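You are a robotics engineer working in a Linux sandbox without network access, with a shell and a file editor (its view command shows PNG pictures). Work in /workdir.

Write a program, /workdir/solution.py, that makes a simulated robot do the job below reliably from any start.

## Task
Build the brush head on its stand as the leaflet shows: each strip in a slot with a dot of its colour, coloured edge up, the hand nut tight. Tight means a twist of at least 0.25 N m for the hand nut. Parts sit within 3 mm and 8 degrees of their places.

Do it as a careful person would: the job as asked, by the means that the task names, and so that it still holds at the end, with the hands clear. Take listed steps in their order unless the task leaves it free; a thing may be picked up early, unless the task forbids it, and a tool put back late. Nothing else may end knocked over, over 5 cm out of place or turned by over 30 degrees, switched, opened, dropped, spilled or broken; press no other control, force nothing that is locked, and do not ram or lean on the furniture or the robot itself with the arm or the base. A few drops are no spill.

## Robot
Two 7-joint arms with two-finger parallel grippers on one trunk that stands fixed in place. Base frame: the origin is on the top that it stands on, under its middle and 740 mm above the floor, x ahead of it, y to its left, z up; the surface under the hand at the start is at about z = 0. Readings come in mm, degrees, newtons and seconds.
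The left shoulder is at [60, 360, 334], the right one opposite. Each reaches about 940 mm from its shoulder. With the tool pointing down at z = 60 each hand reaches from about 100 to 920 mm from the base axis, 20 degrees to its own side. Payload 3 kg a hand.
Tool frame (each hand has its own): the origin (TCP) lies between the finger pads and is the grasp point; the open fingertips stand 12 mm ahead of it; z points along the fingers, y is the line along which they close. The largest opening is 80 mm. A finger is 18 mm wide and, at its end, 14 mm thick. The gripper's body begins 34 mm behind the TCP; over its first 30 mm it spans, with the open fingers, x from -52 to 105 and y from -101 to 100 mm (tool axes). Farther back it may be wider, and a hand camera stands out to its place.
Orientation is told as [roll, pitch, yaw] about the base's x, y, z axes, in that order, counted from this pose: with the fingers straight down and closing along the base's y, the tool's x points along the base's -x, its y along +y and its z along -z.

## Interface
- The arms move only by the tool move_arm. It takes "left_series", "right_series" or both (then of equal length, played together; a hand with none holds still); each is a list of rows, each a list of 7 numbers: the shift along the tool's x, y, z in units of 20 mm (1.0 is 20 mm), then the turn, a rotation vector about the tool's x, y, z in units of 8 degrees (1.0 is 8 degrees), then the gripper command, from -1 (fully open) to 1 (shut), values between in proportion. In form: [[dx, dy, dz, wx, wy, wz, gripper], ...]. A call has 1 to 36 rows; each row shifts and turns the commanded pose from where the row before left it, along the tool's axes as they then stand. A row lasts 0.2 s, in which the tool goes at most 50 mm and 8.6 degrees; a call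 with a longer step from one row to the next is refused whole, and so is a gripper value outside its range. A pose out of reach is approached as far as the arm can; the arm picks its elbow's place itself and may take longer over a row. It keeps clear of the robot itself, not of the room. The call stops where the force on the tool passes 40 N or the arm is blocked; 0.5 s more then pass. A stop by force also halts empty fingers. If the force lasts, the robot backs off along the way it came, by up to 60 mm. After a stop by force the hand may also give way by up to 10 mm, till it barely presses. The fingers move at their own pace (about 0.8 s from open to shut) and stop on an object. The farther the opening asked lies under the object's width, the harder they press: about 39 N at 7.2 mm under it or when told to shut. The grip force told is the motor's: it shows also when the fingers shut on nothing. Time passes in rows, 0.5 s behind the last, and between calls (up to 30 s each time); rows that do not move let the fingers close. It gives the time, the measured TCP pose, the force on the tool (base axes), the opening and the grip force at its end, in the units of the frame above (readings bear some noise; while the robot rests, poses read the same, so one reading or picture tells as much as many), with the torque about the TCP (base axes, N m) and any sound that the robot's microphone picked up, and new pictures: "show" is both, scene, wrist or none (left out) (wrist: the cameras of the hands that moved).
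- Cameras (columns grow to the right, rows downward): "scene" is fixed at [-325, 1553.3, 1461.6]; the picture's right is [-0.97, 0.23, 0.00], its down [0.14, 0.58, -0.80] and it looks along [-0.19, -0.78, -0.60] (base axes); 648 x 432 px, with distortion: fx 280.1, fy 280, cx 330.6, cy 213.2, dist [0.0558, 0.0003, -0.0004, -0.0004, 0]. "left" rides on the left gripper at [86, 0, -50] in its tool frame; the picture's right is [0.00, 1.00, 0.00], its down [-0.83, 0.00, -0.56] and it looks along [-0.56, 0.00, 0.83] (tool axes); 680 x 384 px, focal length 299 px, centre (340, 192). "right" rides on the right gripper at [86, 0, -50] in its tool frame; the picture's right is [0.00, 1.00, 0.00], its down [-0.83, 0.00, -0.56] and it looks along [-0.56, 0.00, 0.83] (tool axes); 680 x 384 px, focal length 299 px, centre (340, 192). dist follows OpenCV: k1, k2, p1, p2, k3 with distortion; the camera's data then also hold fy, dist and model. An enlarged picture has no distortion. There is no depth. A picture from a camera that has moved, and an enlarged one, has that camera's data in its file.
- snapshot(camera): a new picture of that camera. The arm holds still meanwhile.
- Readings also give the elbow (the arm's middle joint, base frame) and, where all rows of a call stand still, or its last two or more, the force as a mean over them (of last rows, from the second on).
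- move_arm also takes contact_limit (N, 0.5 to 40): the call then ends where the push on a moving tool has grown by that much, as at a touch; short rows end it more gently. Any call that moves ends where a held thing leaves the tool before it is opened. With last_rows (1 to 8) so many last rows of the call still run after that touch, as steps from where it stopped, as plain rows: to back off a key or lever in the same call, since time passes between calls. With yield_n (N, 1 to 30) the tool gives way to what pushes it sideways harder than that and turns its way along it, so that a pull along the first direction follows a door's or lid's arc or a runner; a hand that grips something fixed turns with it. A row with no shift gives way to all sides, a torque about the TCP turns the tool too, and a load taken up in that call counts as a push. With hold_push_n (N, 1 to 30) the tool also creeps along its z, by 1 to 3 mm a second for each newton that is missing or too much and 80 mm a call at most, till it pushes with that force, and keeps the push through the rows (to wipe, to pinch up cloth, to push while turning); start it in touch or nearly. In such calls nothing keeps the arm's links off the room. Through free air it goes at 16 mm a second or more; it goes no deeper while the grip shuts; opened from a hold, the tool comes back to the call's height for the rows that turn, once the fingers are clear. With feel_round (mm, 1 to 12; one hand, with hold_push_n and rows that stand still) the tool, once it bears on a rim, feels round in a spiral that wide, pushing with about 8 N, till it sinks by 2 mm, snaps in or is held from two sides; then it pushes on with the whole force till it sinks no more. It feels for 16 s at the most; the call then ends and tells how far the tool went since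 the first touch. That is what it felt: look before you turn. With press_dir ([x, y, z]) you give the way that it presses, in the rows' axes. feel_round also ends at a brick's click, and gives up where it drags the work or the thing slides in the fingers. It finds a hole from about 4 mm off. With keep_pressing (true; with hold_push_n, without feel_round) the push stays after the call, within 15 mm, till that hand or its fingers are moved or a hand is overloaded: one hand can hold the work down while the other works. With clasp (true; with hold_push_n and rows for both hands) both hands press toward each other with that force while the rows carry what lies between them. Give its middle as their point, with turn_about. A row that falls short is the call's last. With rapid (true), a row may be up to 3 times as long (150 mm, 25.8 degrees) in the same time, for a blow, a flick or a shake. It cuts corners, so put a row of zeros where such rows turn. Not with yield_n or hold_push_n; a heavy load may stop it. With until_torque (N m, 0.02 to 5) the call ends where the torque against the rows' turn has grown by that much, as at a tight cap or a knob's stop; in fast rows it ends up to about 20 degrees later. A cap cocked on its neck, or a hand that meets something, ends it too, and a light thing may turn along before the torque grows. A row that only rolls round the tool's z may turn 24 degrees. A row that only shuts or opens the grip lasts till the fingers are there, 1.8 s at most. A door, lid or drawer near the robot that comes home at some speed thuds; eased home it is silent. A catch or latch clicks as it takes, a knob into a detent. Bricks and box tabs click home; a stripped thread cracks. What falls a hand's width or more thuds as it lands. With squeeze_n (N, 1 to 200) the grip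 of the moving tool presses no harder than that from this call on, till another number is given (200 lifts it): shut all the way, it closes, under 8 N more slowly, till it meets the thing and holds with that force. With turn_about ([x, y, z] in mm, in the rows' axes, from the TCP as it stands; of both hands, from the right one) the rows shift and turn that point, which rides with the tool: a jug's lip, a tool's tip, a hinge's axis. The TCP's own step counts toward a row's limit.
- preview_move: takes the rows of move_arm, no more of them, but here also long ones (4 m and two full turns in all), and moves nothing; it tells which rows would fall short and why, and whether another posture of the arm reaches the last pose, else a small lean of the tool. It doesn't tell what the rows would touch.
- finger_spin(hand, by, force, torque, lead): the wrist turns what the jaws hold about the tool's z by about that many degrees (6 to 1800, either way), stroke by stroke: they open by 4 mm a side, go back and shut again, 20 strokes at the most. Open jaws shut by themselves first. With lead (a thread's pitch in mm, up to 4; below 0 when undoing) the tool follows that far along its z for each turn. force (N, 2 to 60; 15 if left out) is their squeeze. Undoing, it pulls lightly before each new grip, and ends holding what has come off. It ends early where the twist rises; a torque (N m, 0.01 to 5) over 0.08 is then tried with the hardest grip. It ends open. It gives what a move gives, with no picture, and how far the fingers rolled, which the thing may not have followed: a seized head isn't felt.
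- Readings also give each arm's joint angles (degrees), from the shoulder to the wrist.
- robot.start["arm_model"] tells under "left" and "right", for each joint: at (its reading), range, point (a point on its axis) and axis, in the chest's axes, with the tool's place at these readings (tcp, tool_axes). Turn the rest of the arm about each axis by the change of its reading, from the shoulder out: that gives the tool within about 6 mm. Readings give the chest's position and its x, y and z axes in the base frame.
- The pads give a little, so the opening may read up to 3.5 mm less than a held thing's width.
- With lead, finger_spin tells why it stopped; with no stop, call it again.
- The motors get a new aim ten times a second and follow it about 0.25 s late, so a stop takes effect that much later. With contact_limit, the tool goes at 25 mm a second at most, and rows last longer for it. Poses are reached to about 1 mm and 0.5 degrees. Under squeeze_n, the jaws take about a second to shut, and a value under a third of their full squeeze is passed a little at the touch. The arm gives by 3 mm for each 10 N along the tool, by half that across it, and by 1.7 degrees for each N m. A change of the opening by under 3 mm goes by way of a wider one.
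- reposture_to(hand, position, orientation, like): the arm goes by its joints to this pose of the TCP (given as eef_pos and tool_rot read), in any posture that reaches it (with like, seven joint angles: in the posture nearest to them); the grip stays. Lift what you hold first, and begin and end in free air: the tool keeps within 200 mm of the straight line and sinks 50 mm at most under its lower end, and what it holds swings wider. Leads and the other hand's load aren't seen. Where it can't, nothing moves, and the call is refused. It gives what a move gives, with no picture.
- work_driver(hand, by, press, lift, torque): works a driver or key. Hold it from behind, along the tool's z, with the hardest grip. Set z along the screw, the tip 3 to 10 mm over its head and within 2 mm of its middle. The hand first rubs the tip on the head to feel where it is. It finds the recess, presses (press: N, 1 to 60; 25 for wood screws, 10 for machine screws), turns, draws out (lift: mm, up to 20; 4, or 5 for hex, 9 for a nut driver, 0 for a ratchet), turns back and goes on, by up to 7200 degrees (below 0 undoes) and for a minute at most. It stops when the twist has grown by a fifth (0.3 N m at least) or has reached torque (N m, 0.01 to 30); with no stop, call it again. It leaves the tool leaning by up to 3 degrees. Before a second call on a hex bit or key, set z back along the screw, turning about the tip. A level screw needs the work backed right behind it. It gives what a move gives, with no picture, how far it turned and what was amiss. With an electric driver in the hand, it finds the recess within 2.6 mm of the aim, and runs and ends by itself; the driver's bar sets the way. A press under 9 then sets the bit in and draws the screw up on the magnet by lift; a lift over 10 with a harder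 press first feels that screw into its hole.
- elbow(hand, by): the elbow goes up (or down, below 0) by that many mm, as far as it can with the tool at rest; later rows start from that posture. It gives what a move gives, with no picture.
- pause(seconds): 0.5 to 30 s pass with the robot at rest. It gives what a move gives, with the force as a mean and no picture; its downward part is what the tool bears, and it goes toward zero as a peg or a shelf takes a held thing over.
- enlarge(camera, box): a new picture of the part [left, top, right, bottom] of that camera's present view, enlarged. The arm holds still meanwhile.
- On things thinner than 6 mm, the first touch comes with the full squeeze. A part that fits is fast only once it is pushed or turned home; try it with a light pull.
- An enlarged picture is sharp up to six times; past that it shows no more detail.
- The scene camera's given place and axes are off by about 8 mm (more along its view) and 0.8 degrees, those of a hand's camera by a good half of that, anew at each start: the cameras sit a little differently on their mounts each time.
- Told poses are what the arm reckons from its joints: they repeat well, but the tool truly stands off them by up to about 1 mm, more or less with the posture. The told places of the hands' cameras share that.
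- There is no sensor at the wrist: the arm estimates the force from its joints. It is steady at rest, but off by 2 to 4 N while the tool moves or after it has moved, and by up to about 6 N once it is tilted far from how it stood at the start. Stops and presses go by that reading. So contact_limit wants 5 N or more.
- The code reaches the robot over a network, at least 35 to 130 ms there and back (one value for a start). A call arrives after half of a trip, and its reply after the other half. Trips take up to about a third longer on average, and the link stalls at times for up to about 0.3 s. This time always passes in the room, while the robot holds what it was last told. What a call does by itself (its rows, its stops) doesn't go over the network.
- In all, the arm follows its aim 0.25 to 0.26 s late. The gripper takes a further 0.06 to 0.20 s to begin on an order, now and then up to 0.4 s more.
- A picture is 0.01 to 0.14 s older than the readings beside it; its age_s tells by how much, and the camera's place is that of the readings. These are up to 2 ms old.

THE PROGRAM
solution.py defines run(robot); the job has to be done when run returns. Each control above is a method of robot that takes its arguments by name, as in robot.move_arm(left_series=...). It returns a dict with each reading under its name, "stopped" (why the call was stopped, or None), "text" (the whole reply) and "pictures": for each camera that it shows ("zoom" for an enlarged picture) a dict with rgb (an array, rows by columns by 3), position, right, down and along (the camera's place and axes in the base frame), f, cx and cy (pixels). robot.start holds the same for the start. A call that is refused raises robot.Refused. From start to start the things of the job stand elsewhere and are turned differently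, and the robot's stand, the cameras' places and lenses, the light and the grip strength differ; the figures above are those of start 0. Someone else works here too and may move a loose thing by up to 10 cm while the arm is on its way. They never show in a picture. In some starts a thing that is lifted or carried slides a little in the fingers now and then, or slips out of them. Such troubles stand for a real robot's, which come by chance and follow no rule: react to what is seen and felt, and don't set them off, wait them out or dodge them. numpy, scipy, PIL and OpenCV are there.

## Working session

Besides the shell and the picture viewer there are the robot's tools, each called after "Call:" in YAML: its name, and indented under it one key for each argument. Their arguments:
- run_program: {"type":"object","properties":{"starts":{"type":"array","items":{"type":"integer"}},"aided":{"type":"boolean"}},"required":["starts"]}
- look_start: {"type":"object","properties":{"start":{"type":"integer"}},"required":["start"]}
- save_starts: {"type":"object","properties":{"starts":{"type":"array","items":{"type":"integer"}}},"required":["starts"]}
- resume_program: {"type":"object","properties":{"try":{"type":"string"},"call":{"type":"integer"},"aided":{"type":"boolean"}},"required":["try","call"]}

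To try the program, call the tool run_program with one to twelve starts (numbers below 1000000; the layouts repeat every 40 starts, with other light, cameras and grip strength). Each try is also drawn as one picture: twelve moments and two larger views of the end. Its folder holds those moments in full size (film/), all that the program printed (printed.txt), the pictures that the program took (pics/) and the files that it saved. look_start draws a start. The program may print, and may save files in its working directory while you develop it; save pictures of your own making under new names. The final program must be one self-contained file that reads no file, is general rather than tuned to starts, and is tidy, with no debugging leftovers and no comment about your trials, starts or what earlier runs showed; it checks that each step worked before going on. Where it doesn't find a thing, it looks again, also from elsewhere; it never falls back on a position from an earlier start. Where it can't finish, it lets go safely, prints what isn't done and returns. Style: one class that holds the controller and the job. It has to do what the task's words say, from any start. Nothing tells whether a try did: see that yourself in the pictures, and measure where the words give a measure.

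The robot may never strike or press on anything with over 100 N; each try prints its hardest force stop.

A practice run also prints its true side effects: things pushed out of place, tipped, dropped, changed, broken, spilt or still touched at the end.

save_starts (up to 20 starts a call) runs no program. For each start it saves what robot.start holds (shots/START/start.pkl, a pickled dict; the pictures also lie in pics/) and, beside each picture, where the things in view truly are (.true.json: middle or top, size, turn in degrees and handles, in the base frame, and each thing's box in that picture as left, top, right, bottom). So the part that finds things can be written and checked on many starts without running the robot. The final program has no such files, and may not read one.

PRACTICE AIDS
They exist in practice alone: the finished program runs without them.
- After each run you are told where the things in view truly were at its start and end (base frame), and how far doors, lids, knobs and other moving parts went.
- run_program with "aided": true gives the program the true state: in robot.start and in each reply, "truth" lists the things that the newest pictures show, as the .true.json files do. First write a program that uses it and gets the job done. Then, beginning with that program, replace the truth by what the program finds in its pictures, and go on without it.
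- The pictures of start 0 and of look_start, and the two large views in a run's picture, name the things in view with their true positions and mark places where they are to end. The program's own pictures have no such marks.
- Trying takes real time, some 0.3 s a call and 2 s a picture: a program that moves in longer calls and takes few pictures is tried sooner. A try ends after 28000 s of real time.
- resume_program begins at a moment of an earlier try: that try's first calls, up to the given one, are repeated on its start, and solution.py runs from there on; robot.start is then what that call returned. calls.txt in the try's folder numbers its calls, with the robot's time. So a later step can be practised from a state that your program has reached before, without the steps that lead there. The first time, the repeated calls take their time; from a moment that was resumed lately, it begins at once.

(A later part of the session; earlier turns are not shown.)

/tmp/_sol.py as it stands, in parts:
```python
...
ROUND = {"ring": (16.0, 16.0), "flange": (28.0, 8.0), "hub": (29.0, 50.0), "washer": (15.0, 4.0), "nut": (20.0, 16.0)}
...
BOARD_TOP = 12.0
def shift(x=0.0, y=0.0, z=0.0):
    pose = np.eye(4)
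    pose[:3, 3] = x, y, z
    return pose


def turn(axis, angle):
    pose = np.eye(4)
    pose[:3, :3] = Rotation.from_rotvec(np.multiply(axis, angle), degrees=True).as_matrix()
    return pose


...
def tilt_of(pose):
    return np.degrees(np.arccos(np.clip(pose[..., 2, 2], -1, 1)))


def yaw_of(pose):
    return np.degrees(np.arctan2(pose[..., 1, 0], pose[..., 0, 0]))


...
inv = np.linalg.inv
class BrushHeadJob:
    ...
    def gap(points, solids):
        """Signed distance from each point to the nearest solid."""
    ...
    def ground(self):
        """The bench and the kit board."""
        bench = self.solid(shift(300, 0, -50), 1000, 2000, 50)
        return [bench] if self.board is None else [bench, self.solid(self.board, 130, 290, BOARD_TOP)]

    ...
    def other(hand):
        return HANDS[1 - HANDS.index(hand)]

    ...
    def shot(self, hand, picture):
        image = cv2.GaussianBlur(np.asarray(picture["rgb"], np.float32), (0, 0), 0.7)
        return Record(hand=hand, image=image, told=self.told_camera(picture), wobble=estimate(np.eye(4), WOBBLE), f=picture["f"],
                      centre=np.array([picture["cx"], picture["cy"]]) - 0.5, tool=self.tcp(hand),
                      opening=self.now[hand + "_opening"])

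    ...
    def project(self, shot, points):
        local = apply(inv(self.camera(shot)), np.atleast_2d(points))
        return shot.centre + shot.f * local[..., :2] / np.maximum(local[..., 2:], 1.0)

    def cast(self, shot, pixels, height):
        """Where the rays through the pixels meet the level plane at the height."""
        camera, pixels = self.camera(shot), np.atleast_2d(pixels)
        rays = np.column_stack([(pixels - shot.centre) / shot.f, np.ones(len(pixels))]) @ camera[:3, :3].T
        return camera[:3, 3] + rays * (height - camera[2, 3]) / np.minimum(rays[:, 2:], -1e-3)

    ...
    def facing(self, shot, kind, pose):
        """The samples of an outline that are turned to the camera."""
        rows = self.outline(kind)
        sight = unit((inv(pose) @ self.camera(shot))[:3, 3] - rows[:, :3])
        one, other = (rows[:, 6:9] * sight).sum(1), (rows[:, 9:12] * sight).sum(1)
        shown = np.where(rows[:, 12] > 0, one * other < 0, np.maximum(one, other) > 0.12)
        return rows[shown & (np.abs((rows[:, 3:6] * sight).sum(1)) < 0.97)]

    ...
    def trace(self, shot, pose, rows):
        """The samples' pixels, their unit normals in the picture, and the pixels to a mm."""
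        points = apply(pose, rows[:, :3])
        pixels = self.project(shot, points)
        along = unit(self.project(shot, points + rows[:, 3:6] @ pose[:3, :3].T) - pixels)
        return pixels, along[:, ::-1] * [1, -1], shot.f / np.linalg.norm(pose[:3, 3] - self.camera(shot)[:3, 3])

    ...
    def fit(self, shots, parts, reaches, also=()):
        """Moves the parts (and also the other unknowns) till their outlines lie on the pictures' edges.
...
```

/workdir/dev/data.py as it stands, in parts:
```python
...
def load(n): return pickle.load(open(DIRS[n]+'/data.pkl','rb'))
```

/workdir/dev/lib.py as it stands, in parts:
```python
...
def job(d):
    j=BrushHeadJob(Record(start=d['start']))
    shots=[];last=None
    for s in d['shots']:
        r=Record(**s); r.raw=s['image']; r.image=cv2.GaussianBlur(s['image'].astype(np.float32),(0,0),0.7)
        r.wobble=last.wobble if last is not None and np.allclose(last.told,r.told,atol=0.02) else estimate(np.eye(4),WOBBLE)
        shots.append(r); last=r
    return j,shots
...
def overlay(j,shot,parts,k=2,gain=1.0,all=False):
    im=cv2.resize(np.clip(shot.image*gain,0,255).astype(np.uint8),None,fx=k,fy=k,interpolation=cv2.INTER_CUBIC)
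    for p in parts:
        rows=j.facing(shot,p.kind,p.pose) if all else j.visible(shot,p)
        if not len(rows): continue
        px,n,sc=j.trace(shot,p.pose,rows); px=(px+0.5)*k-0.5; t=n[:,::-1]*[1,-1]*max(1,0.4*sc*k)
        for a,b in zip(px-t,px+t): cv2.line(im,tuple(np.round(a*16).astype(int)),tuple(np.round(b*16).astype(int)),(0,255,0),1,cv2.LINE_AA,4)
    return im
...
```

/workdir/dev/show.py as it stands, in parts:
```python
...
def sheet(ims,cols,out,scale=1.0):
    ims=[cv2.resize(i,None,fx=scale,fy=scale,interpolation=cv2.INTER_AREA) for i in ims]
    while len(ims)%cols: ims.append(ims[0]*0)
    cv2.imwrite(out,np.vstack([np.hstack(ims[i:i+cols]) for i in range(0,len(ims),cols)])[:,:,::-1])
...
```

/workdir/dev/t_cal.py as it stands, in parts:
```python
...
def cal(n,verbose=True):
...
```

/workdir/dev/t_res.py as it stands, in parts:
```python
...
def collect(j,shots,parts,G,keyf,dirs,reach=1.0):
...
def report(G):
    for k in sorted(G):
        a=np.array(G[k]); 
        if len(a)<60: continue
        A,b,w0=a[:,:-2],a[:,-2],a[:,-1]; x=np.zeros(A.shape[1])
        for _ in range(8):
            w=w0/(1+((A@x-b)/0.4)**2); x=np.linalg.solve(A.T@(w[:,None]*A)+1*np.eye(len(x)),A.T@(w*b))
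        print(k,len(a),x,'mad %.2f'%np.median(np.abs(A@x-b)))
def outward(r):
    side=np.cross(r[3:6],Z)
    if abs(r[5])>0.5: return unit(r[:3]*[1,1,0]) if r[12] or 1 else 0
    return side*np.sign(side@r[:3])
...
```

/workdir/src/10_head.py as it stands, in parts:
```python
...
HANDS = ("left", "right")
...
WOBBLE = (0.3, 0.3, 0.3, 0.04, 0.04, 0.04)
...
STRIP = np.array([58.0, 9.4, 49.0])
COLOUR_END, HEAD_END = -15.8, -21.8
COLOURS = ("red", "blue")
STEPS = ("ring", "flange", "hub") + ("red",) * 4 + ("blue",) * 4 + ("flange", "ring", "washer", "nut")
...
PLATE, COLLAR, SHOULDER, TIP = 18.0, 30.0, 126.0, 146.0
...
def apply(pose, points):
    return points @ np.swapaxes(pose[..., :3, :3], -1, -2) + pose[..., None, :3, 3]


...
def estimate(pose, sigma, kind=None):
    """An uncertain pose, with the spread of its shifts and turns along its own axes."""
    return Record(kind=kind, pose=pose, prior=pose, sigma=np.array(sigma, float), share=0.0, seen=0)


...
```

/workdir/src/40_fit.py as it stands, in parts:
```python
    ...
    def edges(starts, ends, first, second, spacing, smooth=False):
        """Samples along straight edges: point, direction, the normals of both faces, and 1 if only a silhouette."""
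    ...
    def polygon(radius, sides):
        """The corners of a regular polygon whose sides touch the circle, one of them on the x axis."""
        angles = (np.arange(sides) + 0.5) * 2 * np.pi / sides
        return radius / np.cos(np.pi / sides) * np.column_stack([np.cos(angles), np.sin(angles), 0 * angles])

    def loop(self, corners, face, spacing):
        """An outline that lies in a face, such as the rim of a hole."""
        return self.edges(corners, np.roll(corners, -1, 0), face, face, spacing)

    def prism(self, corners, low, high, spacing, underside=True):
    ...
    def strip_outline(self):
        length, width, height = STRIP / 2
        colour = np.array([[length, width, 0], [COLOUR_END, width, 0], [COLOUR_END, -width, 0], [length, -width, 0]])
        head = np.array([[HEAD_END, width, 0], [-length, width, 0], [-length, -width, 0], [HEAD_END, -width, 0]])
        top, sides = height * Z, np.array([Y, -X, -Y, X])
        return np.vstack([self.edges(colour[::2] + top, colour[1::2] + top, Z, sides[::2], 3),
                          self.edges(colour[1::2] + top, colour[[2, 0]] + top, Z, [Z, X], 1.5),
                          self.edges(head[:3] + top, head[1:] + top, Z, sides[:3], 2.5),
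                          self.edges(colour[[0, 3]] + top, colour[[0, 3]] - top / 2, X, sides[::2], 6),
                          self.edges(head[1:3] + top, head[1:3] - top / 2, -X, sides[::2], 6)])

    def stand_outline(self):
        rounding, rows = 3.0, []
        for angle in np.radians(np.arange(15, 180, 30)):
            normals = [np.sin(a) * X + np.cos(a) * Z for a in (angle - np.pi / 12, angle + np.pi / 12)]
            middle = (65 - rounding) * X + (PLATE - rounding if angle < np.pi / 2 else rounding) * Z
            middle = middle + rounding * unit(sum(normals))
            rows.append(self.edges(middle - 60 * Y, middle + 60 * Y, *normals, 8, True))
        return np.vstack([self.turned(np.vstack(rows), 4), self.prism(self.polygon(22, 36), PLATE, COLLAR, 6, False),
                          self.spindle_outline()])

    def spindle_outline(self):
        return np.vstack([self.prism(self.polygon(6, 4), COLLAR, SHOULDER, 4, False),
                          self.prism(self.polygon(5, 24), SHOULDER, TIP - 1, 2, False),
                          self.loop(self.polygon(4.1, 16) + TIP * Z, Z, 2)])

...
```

View /workdir/pics/m1.png

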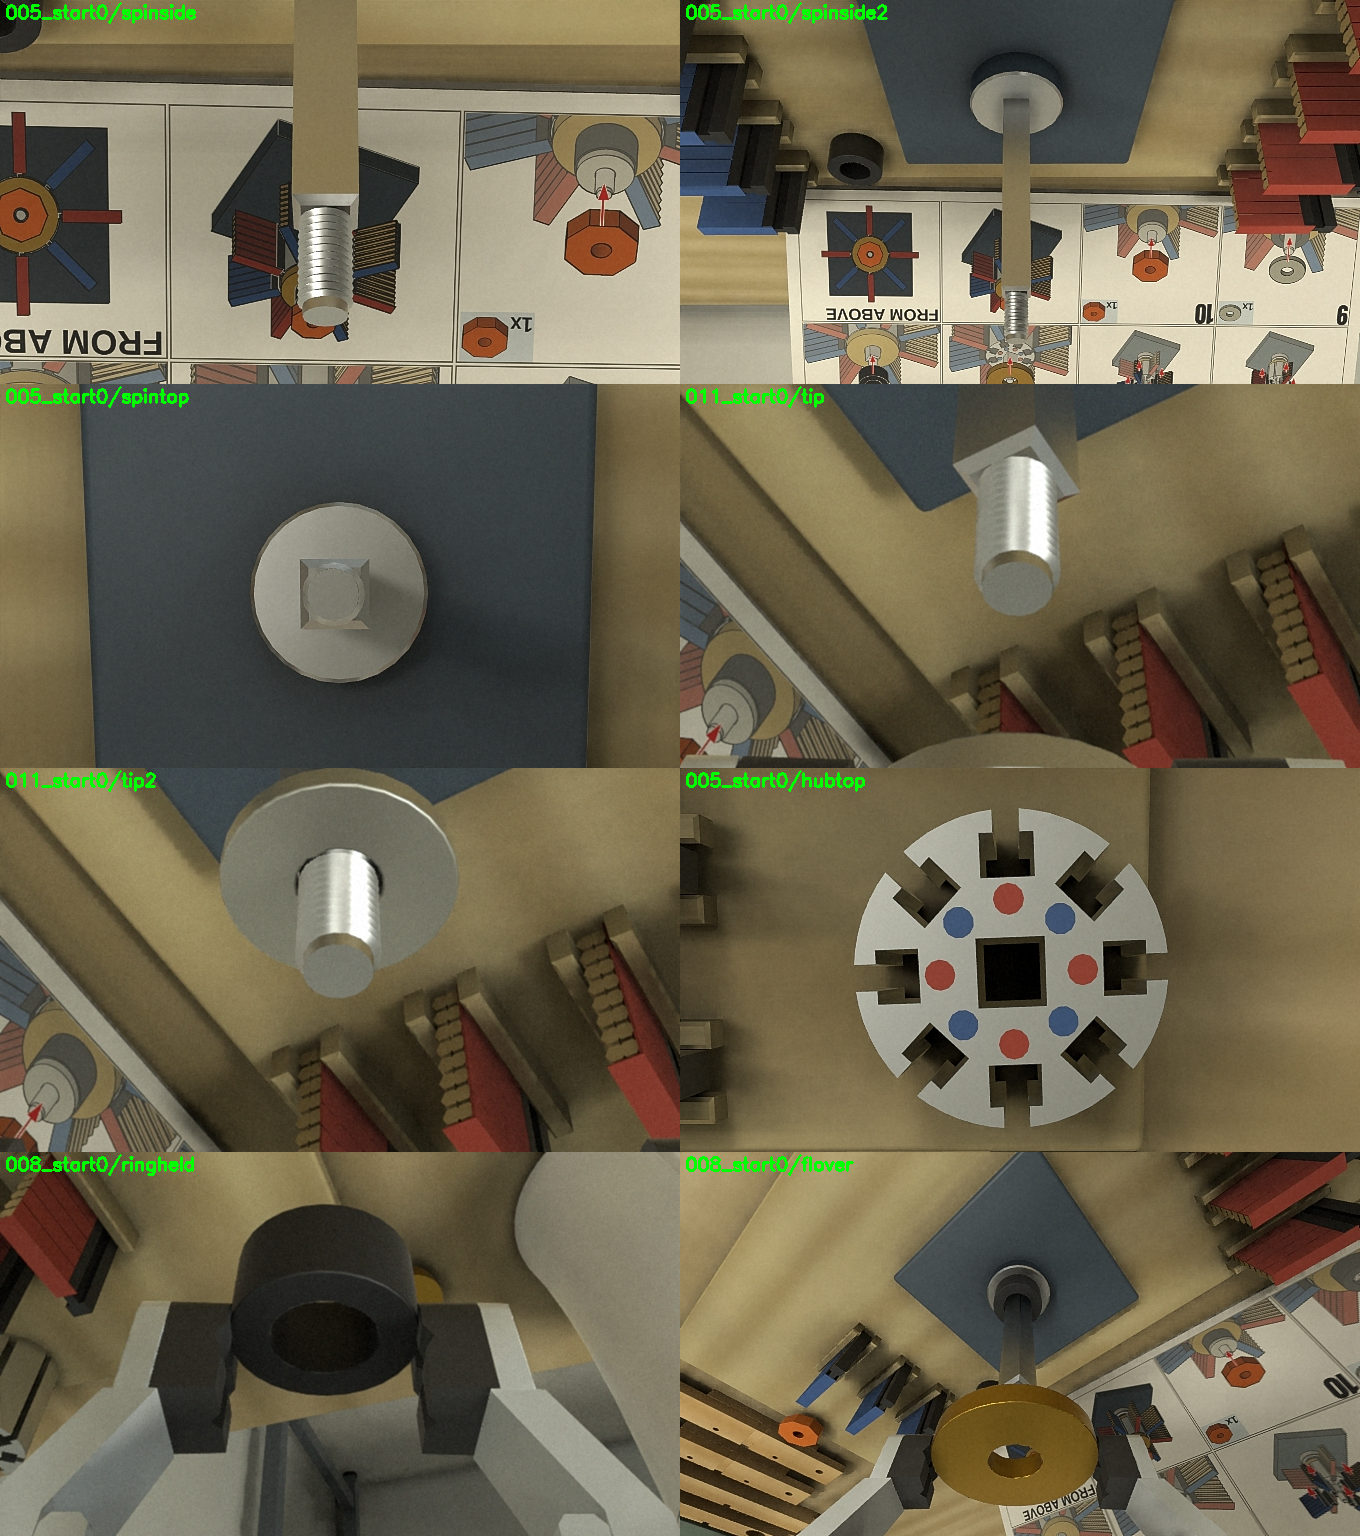

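```bash
cd /workdir; python3 - <<'EOF'
p='/workdir/src/40_fit.py'; s=open(p).read()
s=s.replace("self.prism(self.polygon(22, 36), PLATE, COLLAR, 6, False)","self.prism(self.polygon(22, 36), PLATE, COLLAR - 1, 6, False)")
s=s.replace("self.prism(self.polygon(6, 4), COLLAR, SHOULDER, 4, False)","self.prism(self.polygon(6, 4), COLLAR, SHOULDER - 1.5, 6, False)")
s=s.replace("""self.prism(self.polygon(5, 24), SHOULDER, TIP - 1, 2, False),
                          self.loop(self.polygon(4.1, 16) + TIP * Z, Z, 2)])""","""self.prism(self.polygon(4.85, 16), SHOULDER, TIP - 0.8, 4, False)])""")
s=s.replace("""        length, width, height = STRIP / 2
        colour = np.array([[length, width, 0], [COLOUR_END, width, 0], [COLOUR_END, -width, 0], [length, -width, 0]])
        head = np.array([[HEAD_END, width, 0], [-length, width, 0], [-length, -width, 0], [HEAD_END, -width, 0]])
        top, sides = height * Z, np.array([Y, -X, -Y, X])
""","""        colour = np.array([[29.0, 4.75, 0], [-15.9, 4.75, 0], [-15.9, -4.75, 0], [29.0, -4.75, 0]])
        head = np.array([[-21.8, 4.6, -0.2], [-28.8, 4.6, -0.2], [-28.8, -4.6, -0.2], [-21.8, -4.6, -0.2]])
        top, sides = STRIP[2] / 2 * Z, np.array([Y, -X, -Y, X])
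""")
s=s.replace("self.edges(colour[[0, 3]] + top, colour[[0, 3]] - top / 2, X, sides[::2], 6)","self.edges(colour[3] + top, colour[3] - top / 2, X, -Y, 6)")
s=s.replace("rounding, rows = 3.0, []","rounding, rows = 2.5, []")
open(p,'w').write(s)
p='/workdir/src/10_head.py'; s=open(p).read()
s=s.replace("COLOUR_END, HEAD_END = -15.8, -21.8\n","")
open(p,'w').write(s)
EOF
cd dev; cat > t_fing.py <<'EOF'
from t_cal import *
ims=[]
for n in (2,5,16,28):
    d,j,shots=cal(n)
    for h in HANDS:
        s=[s for s in shots if s.tag=='cal5' and s.hand==h][0]
        s.wobble=estimate(np.eye(4),WOBBLE)
        # rectify onto the plane x=9
        yy,zz=np.meshgrid(np.arange(30,70,0.1),np.arange(20,-30,-0.1))
        for sg in (1,):
            P=np.stack([9+0*yy,sg*yy,zz],-1).reshape(-1,3); px=j.project(s,apply(s.tool,P)).reshape(*yy.shape,2).astype(np.float32)
            im=np.clip(cv2.remap(s.raw,px[...,0],px[...,1],cv2.INTER_CUBIC)*1.3,0,255).astype(np.uint8)
            im[::100,::3]=(0,255,0); im[::3,::100]=(0,255,0); ims.append(im)
sheet(ims,4,'/workdir/pics/m1.png')
EOF
python3 t_fing.py
```

```text
2 1.5s stand [-0.   -0.06 -0.42  0.03  0.03 -0.  ] 0.89 strips [0.24 0.43 0.15 0.75 0.14 0.19] 0.90
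    left [ 3.65  3.7  -0.74  0.44 -0.17  0.17] [ 0.02 -0.11  0.15 -0.02 -0.01  0.1 ] [0.24 0.32 0.15 0.02 0.03 0.01]
    right [ 2.74  0.33  2.76 -0.26  0.31  0.22] [ 0.62  0.18  0.16  0.06 -0.1   0.01] [0.22 0.23 0.32 0.03 0.03 0.01]
5 1.5s stand [ 0.28 -0.13 -0.46 -0.03  0.02 -0.05] 0.90 strips [0.35 0.63 0.16 0.59 0.1  0.15] 0.91
    left [ 1.87 -5.39  0.7   0.02 -0.05 -0.12] [-0.09 -1.47  0.04 -0.16 -0.02 -0.  ] [0.3  0.38 0.14 0.04 0.04 0.01]
    right [ 1.81 -0.14  5.08  0.09 -0.19 -0.04] [ 0.79 -0.13  0.21  0.03 -0.1  -0.19] [0.33 0.3  0.32 0.04 0.03 0.03]
16 1.5s stand [ 0.29 -0.57 -0.45 -0.1  -0.03  0.04] 0.89 strips [0.76 0.58 0.17 0.52 0.   0.17] 0.93
    left [ 0.44  2.25  8.02 -0.13  0.25  0.3 ] [-0.21 -0.14  0.34  0.01  0.03 -0.  ] [0.16 0.21 0.18 0.03 0.04 0.02]
    right [ 2.1   0.84 -3.51 -0.24  0.41 -0.37] [ 0.29 -0.11  0.26  0.02 -0.05 -0.04] [0.2  0.12 0.21 0.01 0.01 0.01]
28 1.5s stand [-0.04 -0.33 -0.5  -0.02  0.02  0.18] 0.84 strips [ 0.58  0.32  0.13  0.73 -0.11  0.26] 0.86
    left [-2.59  1.2  -6.41  0.05 -0.04  0.09] [-0.37 -0.07 -0.09  0.06  0.03  0.03] [0.24 0.27 0.22 0.03 0.02 0.03]
    right [-0.25  2.79 -3.27 -0.29 -0.39 -0.42] [ 0.39  1.39 -0.2   0.21 -0.03  0.  ] [0.25 0.45 0.08 0.03 0.04 0.04]
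```

View /workdir/pics/m1.png

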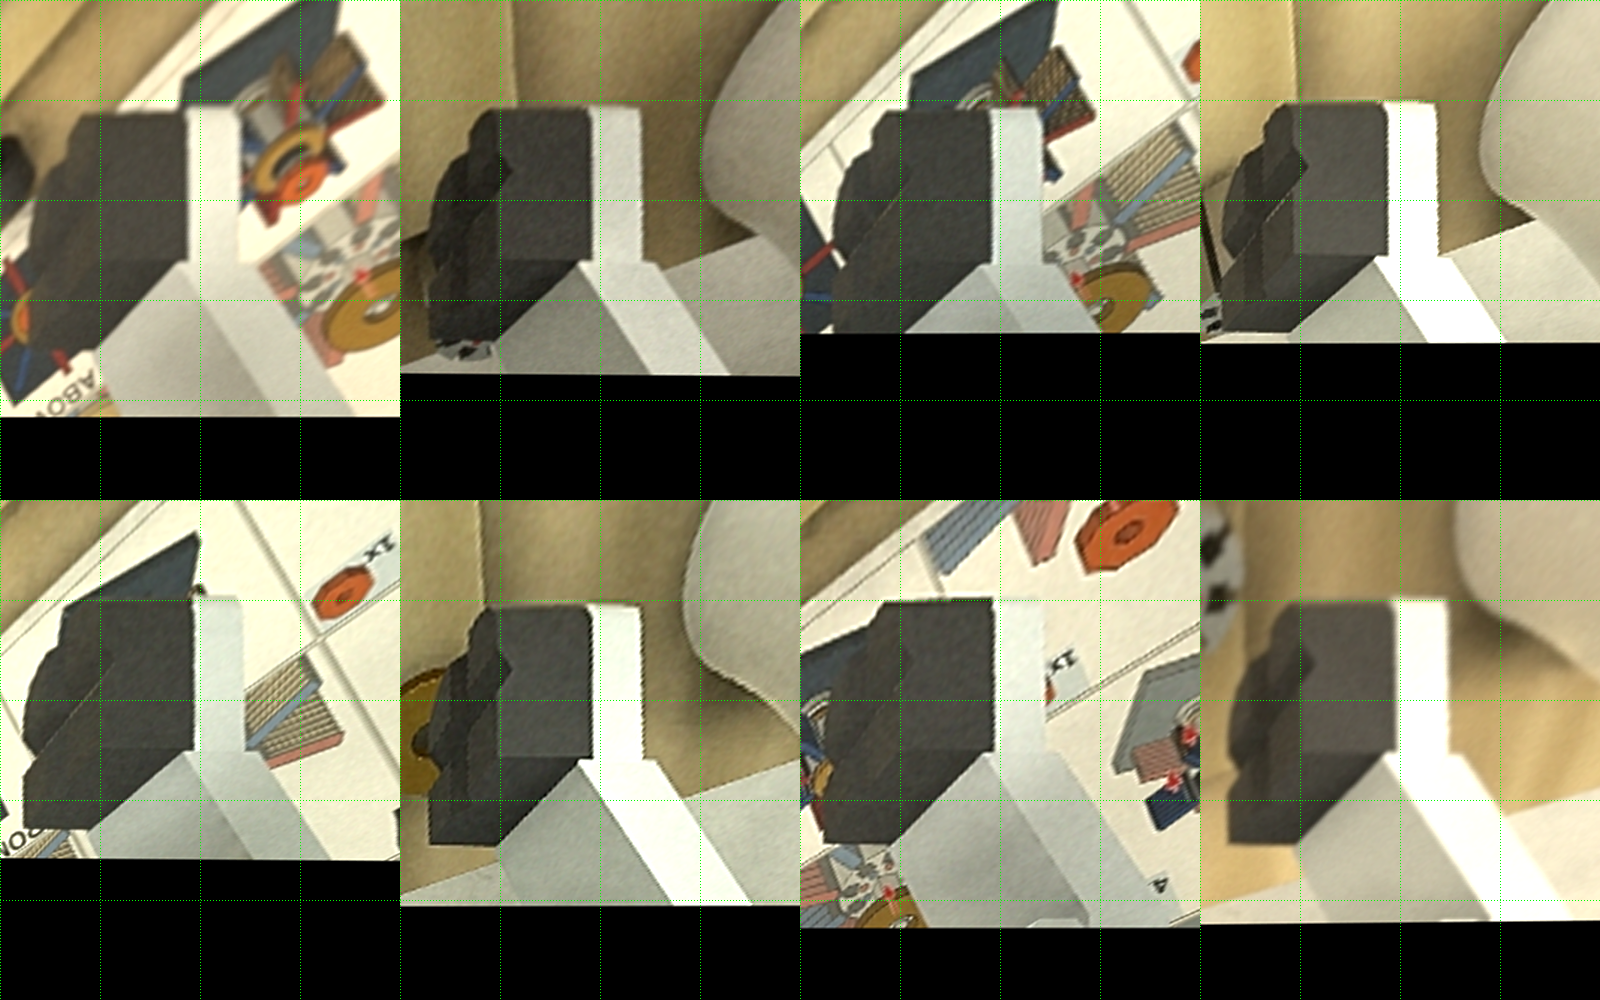

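```bash
cd /workdir; cat > src/50_find.py <<'EOF'
    # ------------------------------------------------------------------ recognising things

    def edge_maps(self, shot, point, half):
        """For eight directions, how clearly an edge lies across them, on a grid of 1 mm round the point."""
        scale = shot.f / apply(inv(self.camera(shot)), point[None])[0, 2]
        middle = self.project(shot, point)[0]
        smooth = cv2.GaussianBlur(shot.image, (0, 0), 0.45 * scale) if scale > 1.5 else shot.image
        to_picture = np.column_stack([scale * np.eye(2), middle - scale * half])
        patch = np.log(25 + cv2.warpAffine(smooth, to_picture, (2 * half + 1,) * 2, borderMode=cv2.BORDER_REPLICATE,
                                           flags=cv2.INTER_LINEAR | cv2.WARP_INVERSE_MAP))
        dx, dy = cv2.Sobel(patch, -1, 1, 0) / 8, cv2.Sobel(patch, -1, 0, 1) / 8
        even, odd, total = (dx * dx - dy * dy).sum(2), 2 * (dx * dy).sum(2), (dx * dx + dy * dy).sum(2)
        maps = [np.maximum(even * np.cos(angle) + odd * np.sin(angle), 0) / (total + 0.006)
                for angle in np.arange(8) * np.pi / 4]
        return np.array([cv2.GaussianBlur(one.astype(np.float32), (0, 0), 0.7) for one in maps]), middle, scale

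    def rank_poses(self, shot, kind, poses, point, slack):
        """Shifts each pose across the view, by slack mm at most, onto the picture's edges; best first."""
        half = 75 + slack
        maps, middle, scale = self.edge_maps(shot, point, half)
        windows = np.lib.stride_tricks.sliding_window_view(maps, (2 * slack + 1,) * 2, (1, 2))
        camera, ranked = self.camera(shot), []
        for pose in poses:
            rows = self.facing(shot, kind, pose)
            pixels, normals, _ = self.trace(shot, pose, rows[::1 + len(rows) // 160])
            cells = np.clip(np.round((pixels - middle) / scale).astype(int) + half - slack, 0, windows.shape[1] - 1)
            bins = np.round(np.arctan2(normals[:, 1], normals[:, 0]) * 8 / np.pi).astype(int) % 8
            scores = windows[bins, cells[:, 1], cells[:, 0]].mean(0)
            down, right = np.array(np.unravel_index(scores.argmax(), scores.shape)) - slack
            ranked.append((scores.max(), shift(*camera[:3, :3] @ [right, down, 0]) @ pose))
        return sorted(ranked, key=lambda entry: -entry[0])

    def floor_at(self, point):
        """The height of the bench or the board under the point."""
        return BOARD_TOP if self.gap(np.array([[*point[:2], 1.0]]), self.ground()[1:])[0] < 0 else 0.0

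    def resting_poses(self, shot, kind, point):
        """The ways in which a round part, seen toward the point, could lie: flat, leaning or on its side."""
        radius, height = ROUND[kind]
        pixel, poses = self.project(shot, point), []
        for tilt in range(0, 91, 15):
            lean = np.radians(tilt)
            middle = radius * np.sin(lean) + height / 2 * np.cos(lean) + (self.floor_at(point) if tilt in (0, 90) else 0)
            for heading in np.linspace(0, 180 if tilt == 90 else 360, max(1, round(24 * np.sin(lean)) // (1 + tilt // 90)), False):
                for spin in {"hub": range(0, 45, 9), "nut": range(0, 45, 15)}.get(kind, [0]):
                    pose = turn(Z, heading) @ turn(Y, tilt) @ turn(Z, spin)
                    mark = pose[:3, 2] * height / 2 * (kind == "hub" and tilt < 70)
                    poses.append(shift(*self.cast(shot, pixel, middle + mark[2])[0] - mark) @ pose)
        return poses

    def recognise(self, shot, kind, point, slack=9):
        """The part of this kind that best explains the picture near the point."""
        best, tried = None, []
        for _, pose in self.rank_poses(shot, kind, self.resting_poses(shot, kind, point), point, slack)[:25]:
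            if len(tried) < 5 and all(abs(pose[:3, 2] @ other[:3, 2]) < 0.97 for other in tried):
                tried.append(pose)
                part = estimate(pose, (6, 6, 6, 12, 12, 12), kind)
                self.fit([shot], [part], (3, 2, 1.2, 0.7))
                if best is None or part.seen * (part.share - 0.5) > best.seen * (best.share - 0.5):
                    best = part
        return best
EOF
cd dev; cat > t_rec.py <<'EOF'
from t_cal import *
import os
def cached(n):
    f='/tmp/cal%d.pkl'%n
    if os.path.exists(f):
        d=load(n); j,shots=job(d); c=pickle.load(open(f,'rb'))
        j.lens,j.stand,j.loose,j.board=c['lens'],c['stand'],c['loose'],c['board']
        for s,w in zip(shots,c['w']): s.wobble=w
        return d,j,shots
    d,j,shots=cal(n,False); pickle.dump(dict(lens=j.lens,stand=j.stand,loose=j.loose,board=j.board,w=[s.wobble for s in shots]),open(f,'wb')); return d,j,shots
if __name__=='__main__':
    ims=[]; rng=np.random.default_rng(0); out={}
    for n in sorted(DIRS):
        d,j,shots=cached(n)
        for i,s in enumerate(shots):
            if isinstance(s.tag,str): continue
            kind,c=s.tag; t=[t for t in d['truth'] if t['centre']==c][0]; c=np.array(c)
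            seed=c+rng.uniform(-4,4,3)+(Z*23 if kind=='hub' else 0)
            t0=time.time(); p=j.recognise(s,kind,seed); tl=tilt_of(p.pose); tl=min(tl,180-tl)
            e=p.pose[:3,3]-c; bad=abs(tl-t['tilt'])>3.5 or np.abs(e).max()>3 or p.share<0.7
            out[n,i]=p
            if bad:
                print(n,s.hand[0],kind,'%.1fs'%(time.time()-t0),e,'tilt %.1f/%d'%(tl,t['tilt']),'share %.2f seen %d'%(p.share,p.seen))
                ims.append(overlay(j,s,[p],1,1.3)[:,148:532])
    print(len(out),len(ims)); pickle.dump(out,open('/tmp/parts.pkl','wb'))
    if ims: sheet(ims[:20],5,'/workdir/pics/m1.png',0.8)
EOF
rm -f /tmp/cal*.pkl; time python3 t_rec.py
```

```text
0 l flange 0.1s [-0.76  1.32 -4.28] tilt 19.8/20 share 0.97 seen 86
0 l washer 0.1s [-0.1   0.72 -5.86] tilt 2.8/0 share 0.93 seen 69
0 r nut 0.1s [ 1.31 -2.3  -4.54] tilt 3.9/0 share 1.00 seen 69
0 r ring 0.1s [ 2.32 -1.72 -3.71] tilt 0.7/0 share 0.94 seen 90
2 l ring 0.1s [-0.09 -0.04 -0.92] tilt 3.7/0 share 0.89 seen 85
2 l washer 0.1s [-0.62  0.29 -4.48] tilt 2.0/0 share 0.93 seen 69
2 r nut 0.1s [-3.31 -0.35 -6.97] tilt 4.0/0 share 0.93 seen 89
2 r ring 0.1s [ 0.38 -0.37  1.3 ] tilt 4.3/0 share 0.84 seen 85
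2 r ring 0.1s [ 3.14 -1.71 -5.17] tilt 89.7/90 share 0.95 seen 92
4 l ring 0.1s [ 0.53  0.84 -3.04] tilt 0.5/0 share 0.93 seen 85
4 l washer 0.1s [-0.29  0.25 -6.15] tilt 1.4/0 share 0.89 seen 70
4 r nut 0.1s [ 0.73 -1.49 -1.28] tilt 5.1/0 share 1.00 seen 64
4 r ring 0.1s [-0.82 -2.54 -6.19] tilt 35.9/37 share 0.98 seen 92
5 l flange 0.1s [ 1.65  0.11 -3.16] tilt 0.4/0 share 1.00 seen 84
5 l washer 0.1s [-0.29  0.38 -5.35] tilt 2.1/0 share 0.97 seen 65
12 l flange 0.1s [ 4.06 -0.5   7.28] tilt 3.2/0 share 0.76 seen 77
12 l washer 0.1s [-0.23  0.87 -6.14] tilt 2.6/0 share 0.91 seen 69
12 r ring 0.1s [-1.27 -0.34 -5.82] tilt 37.5/38 share 0.99 seen 92
14 l flange 0.1s [-0.75 -0.03 -4.94] tilt 0.5/0 share 0.97 seen 64
14 l washer 0.1s [-0.56  0.38 -5.95] tilt 1.7/0 share 0.94 seen 65
14 r ring 0.1s [-0.84 -1.6  -3.42] tilt 1.3/0 share 0.86 seen 87
16 l ring 0.1s [ 1.4   0.38 -3.67] tilt 0.7/0 share 0.97 seen 88
16 l washer 0.1s [-0.24  0.25 -6.38] tilt 1.4/0 share 0.90 seen 69
16 r ring 0.2s [-0.71 -3.27 -5.58] tilt 34.4/35 share 0.99 seen 91
16 r flange 0.1s [-0.83 -0.77 -5.01] tilt 20.8/21 share 0.94 seen 86
18 l ring 0.1s [-0.39  0.49 -3.67] tilt 1.1/0 share 0.91 seen 87
18 l washer 0.1s [-0.37  0.06 -4.23] tilt 2.6/0 share 0.96 seen 68
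18 r ring 0.1s [-1.94 -0.38 -3.62] tilt 1.1/0 share 0.89 seen 87
18 r flange 0.1s [-1.3  -1.14 -3.35] tilt 1.4/0 share 0.87 seen 68
22 l flange 0.1s [ 0.76  0.13 -3.01] tilt 18.2/18 share 0.98 seen 86
22 l ring 0.1s [ 3.51 -0.29 -5.7 ] tilt 89.6/90 share 0.95 seen 92
22 l washer 0.1s [-0.86 -0.24 -4.51] tilt 2.3/0 share 0.96 seen 67
22 l nut 0.1s [-2.06 -0.38 -3.48] tilt 3.2/0 share 0.94 seen 74
23 l ring 0.1s [-1.4  -3.41 -3.95] tilt 16.4/0 share 0.82 seen 64
23 l nut 0.2s [-2.58 -2.43 -6.63] tilt 3.5/0 share 0.92 seen 86
23 l washer 0.1s [-0.64 -0.34 -7.19] tilt 2.0/0 share 0.90 seen 68
23 r ring 0.1s [ 0.01  1.14 -8.43] tilt 3.0/0 share 0.88 seen 86
26 l hub 0.3s [ -5.34 -14.47  -0.11] tilt 62.5/18 share 0.36 seen 90
26 l ring 0.1s [-0.9   0.11 -5.2 ] tilt 24.8/25 share 0.98 seen 91
26 l flange 0.1s [ 1.75 -0.04  4.88] tilt 0.5/0 share 0.87 seen 84
26 l washer 0.1s [-0.46  1.22 -5.1 ] tilt 2.2/0 share 0.93 seen 69
26 l nut 0.1s [ 1.28  0.68 -1.17] tilt 41.3/41 share 0.67 seen 109
27 l ring 0.1s [ 2.35 -0.99 -4.61] tilt 37.0/37 share 0.93 seen 91
27 l washer 0.1s [-0.04  0.37 -5.18] tilt 2.0/0 share 0.93 seen 69
27 r ring 0.1s [ 2.29 -1.42 -4.88] tilt 36.9/37 share 0.96 seen 91
28 l ring 0.1s [-1.42 -1.22 -3.12] tilt 1.4/0 share 0.87 seen 88
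28 l washer 0.1s [-0.8  -0.07 -5.67] tilt 1.8/0 share 0.94 seen 68
28 r ring 0.1s [-0.83 -1.31 -3.6 ] tilt 1.1/0 share 0.90 seen 87
28 r flange 0.1s [-0.21 -2.66 -3.69] tilt 23.4/24 share 1.00 seen 86
35 l washer 0.1s [-1.14  0.48 -3.91] tilt 2.5/0 share 0.93 seen 69
35 r ring 0.1s [-2.1  -0.16 -3.55] tilt 1.1/0 share 0.89 seen 87
39 l washer 0.1s [-0.8   0.05 -5.8 ] tilt 1.6/0 share 0.97 seen 64
107 52
real	0m38.369s
user	0m37.322s
sys	0m0.194s
```

View /workdir/pics/m1.png

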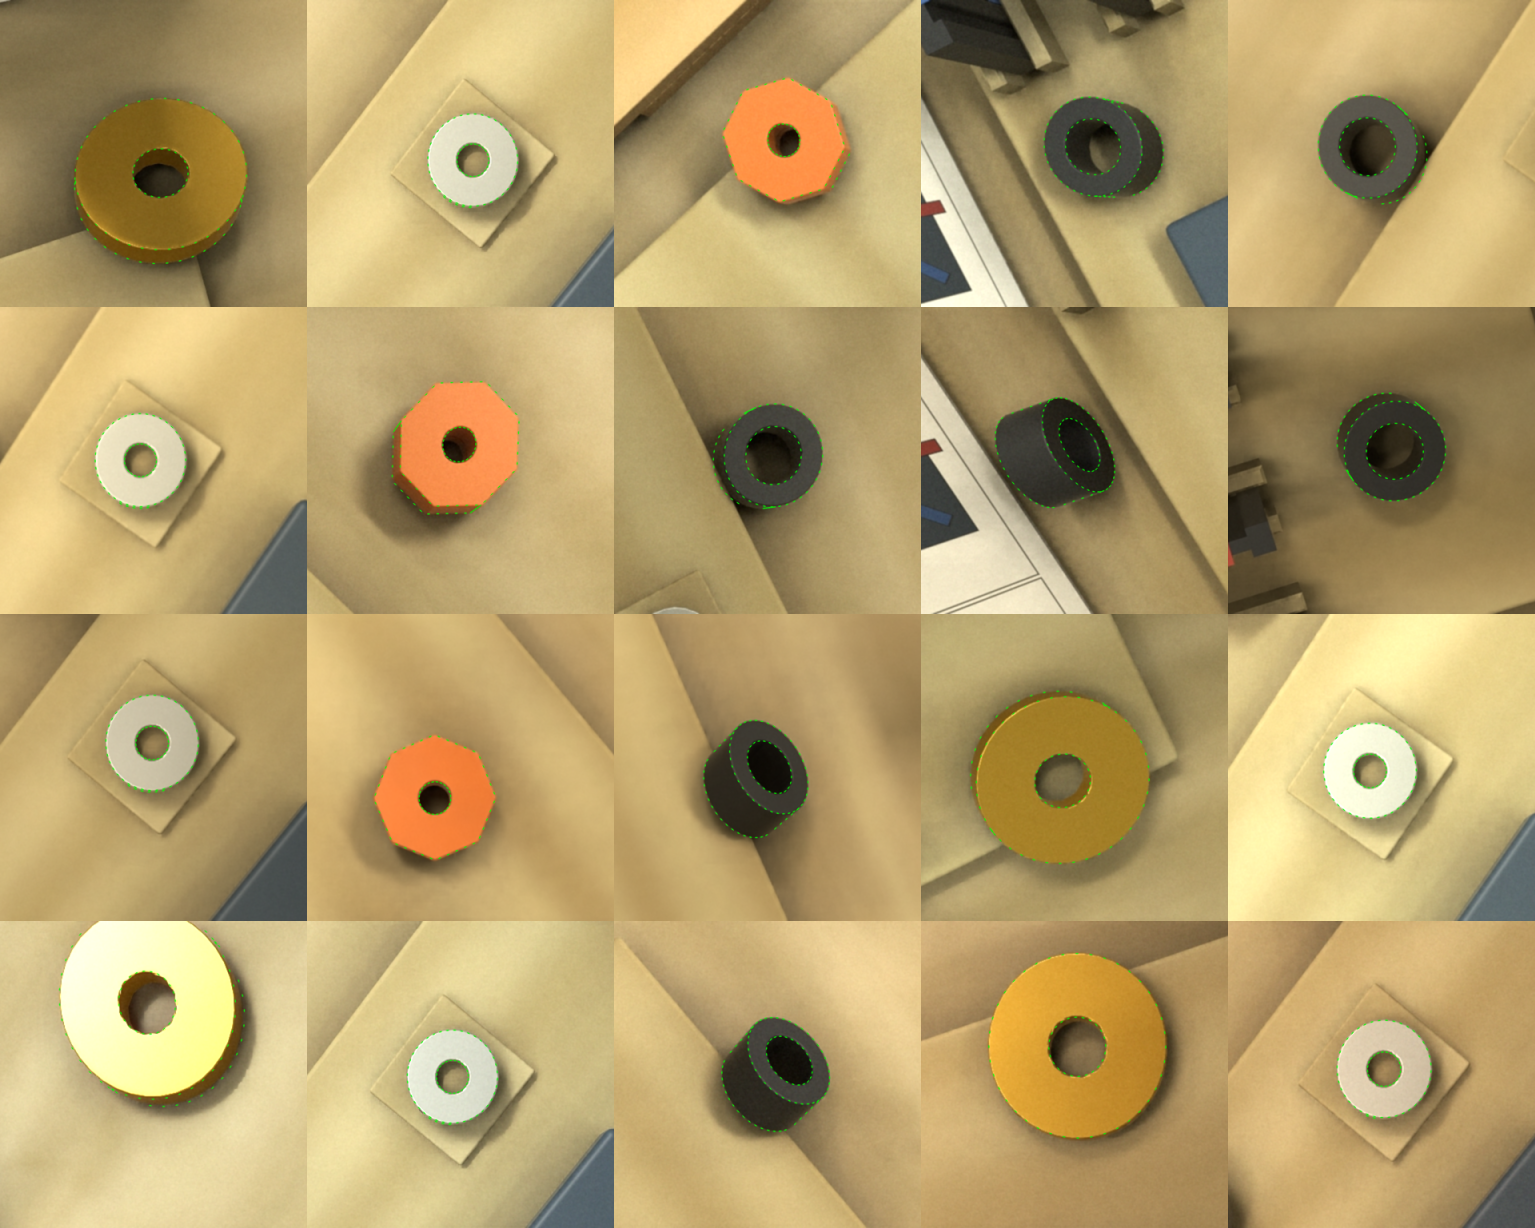

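```bash
cd /workdir/dev; cat > t_res2.py <<'EOF'
from t_rec import *
from t_res import collect,report,outward,defaultdict
P=pickle.load(open('/tmp/parts.pkl','rb')); G=defaultdict(list); Zs=defaultdict(list)
for n in sorted(DIRS):
    d,j,shots=cached(n)
    for i,s in enumerate(shots):
        if (n,i) not in P or P[n,i].share<0.8: continue
        kind,c=s.tag; t=[t for t in d['truth'] if t['centre']==c][0]; p=P[n,i]
        Zs[kind].append(p.pose[2,3]-c[2])
        pose=p.pose.copy(); pose[:3,3]=j.cast(s,j.project(s,pose[:3,3]),c[2])[0]
        if t['tilt']==0: pose=shift(*pose[:3,3])@turn(Z,yaw_of(pose)); q=estimate(pose,(3,3,.01,.01,.01,5),kind)
        else: q=estimate(pose,(.3,.3,.3,1,1,5),kind)
        j.fit([s],[q],(1,0.7))
        def key(p,r):
            if kind!='hub': return (kind,round(r[2]) if abs(r[5])<.5 else -99,round(abs(outward(r)@r[:3]),1))
            rr=np.hypot(r[0],r[1]); 
            if abs(r[5])>.5: return (kind,-99,round(rr))
            loc=apply(turn(Z,-45*np.round(np.degrees(np.arctan2(r[1],r[0]))/45)),r[None,:3])[0]
            return (kind,round(r[2]),round(loc[0],1) if rr<28.5 else 29,round(abs(loc[1]),1) if rr<28.5 else 0)
        collect(j,[s],[q],G,key,lambda r:[outward(r),Z] if kind!='hub' else [outward(r)],0.8)
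report(G)
for k,v in Zs.items(): print(k,np.median(v),np.std(v))
EOF
python3 t_res2.py | sed 's/np.float64//g'
```

```text
('flange', -99, (28.1)) 136 [-0.39 -0.  ] mad 0.13
('flange', -4, (28.0)) 316 [-0.02  0.69] mad 0.07
('flange', 4, (9.0)) 693 [0.11 0.07] mad 0.12
('flange', 4, (28.0)) 1144 [-0.25 -0.05] mad 0.10
('hub', -99, 29) 627 [-0.04] mad 0.05
('hub', -25, 29, 0) 115 [0.08] mad 0.06
('hub', 25, (6.3), (1.6)) 101 [0.01] mad 0.02
('hub', 25, (7.8), (1.1)) 94 [-0.] mad 0.03
('hub', 25, (10.4), (0.0)) 109 [0.09] mad 0.05
('hub', 25, (11.2), (1.9)) 218 [0.06] mad 0.04
('hub', 25, (13.1), (2.7)) 108 [0.01] mad 0.05
('hub', 25, (13.1), (2.8)) 110 [-0.] mad 0.04
('hub', 25, (15.0), (1.9)) 218 [0.07] mad 0.05
('hub', 25, (15.8), (0.0)) 109 [0.1] mad 0.07
('hub', 25, (17.0), (0.0)) 109 [0.08] mad 0.03
('hub', 25, (17.0), (3.2)) 217 [0.08] mad 0.03
('hub', 25, (18.3), (4.8)) 164 [0.05] mad 0.03
('hub', 25, (20.8), (4.8)) 164 [0.05] mad 0.03
('hub', 25, (23.3), (4.8)) 163 [0.05] mad 0.03
('hub', 25, (24.8), (3.6)) 149 [0.09] mad 0.05
('hub', 25, (24.8), (3.7)) 67 [0.1] mad 0.05
('hub', 25, (27.0), (2.4)) 136 [-0.03] mad 0.02
('hub', 25, 29, 0) 429 [0.02] mad 0.03
('nut', -99, (20.0)) 113 [-0.14  0.  ] mad 0.18
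('nut', -8, (18.5)) 96 [-0.28 -0.83] mad 0.41
('nut', 8, (5.2)) 312 [0.19 0.05] mad 0.10
('nut', 8, (18.5)) 520 [-0.09 -0.05] mad 0.08
('ring', -99, (16.0)) 260 [-0.18 -0.  ] mad 0.11
('ring', -8, (16.0)) 441 [-0.18  0.16] mad 0.10
('ring', 8, (9.0)) 719 [0.15 0.11] mad 0.15
('ring', 8, (16.0)) 1233 [-0.13 -0.07] mad 0.12
('washer', 2, (5.3)) 360 [0.15 1.46] mad 0.09
('washer', 2, (15.0)) 600 [-0.31  1.1 ] mad 0.10
hub 0.8319307380109073 0.4752091059846091
flange -1.5479452036679309 2.3958484071736907
ring -3.4836073075681058 2.190290574816696
washer -5.665059536863456 0.8691705290875121
nut -2.269738074034538 1.9323203480100852
```

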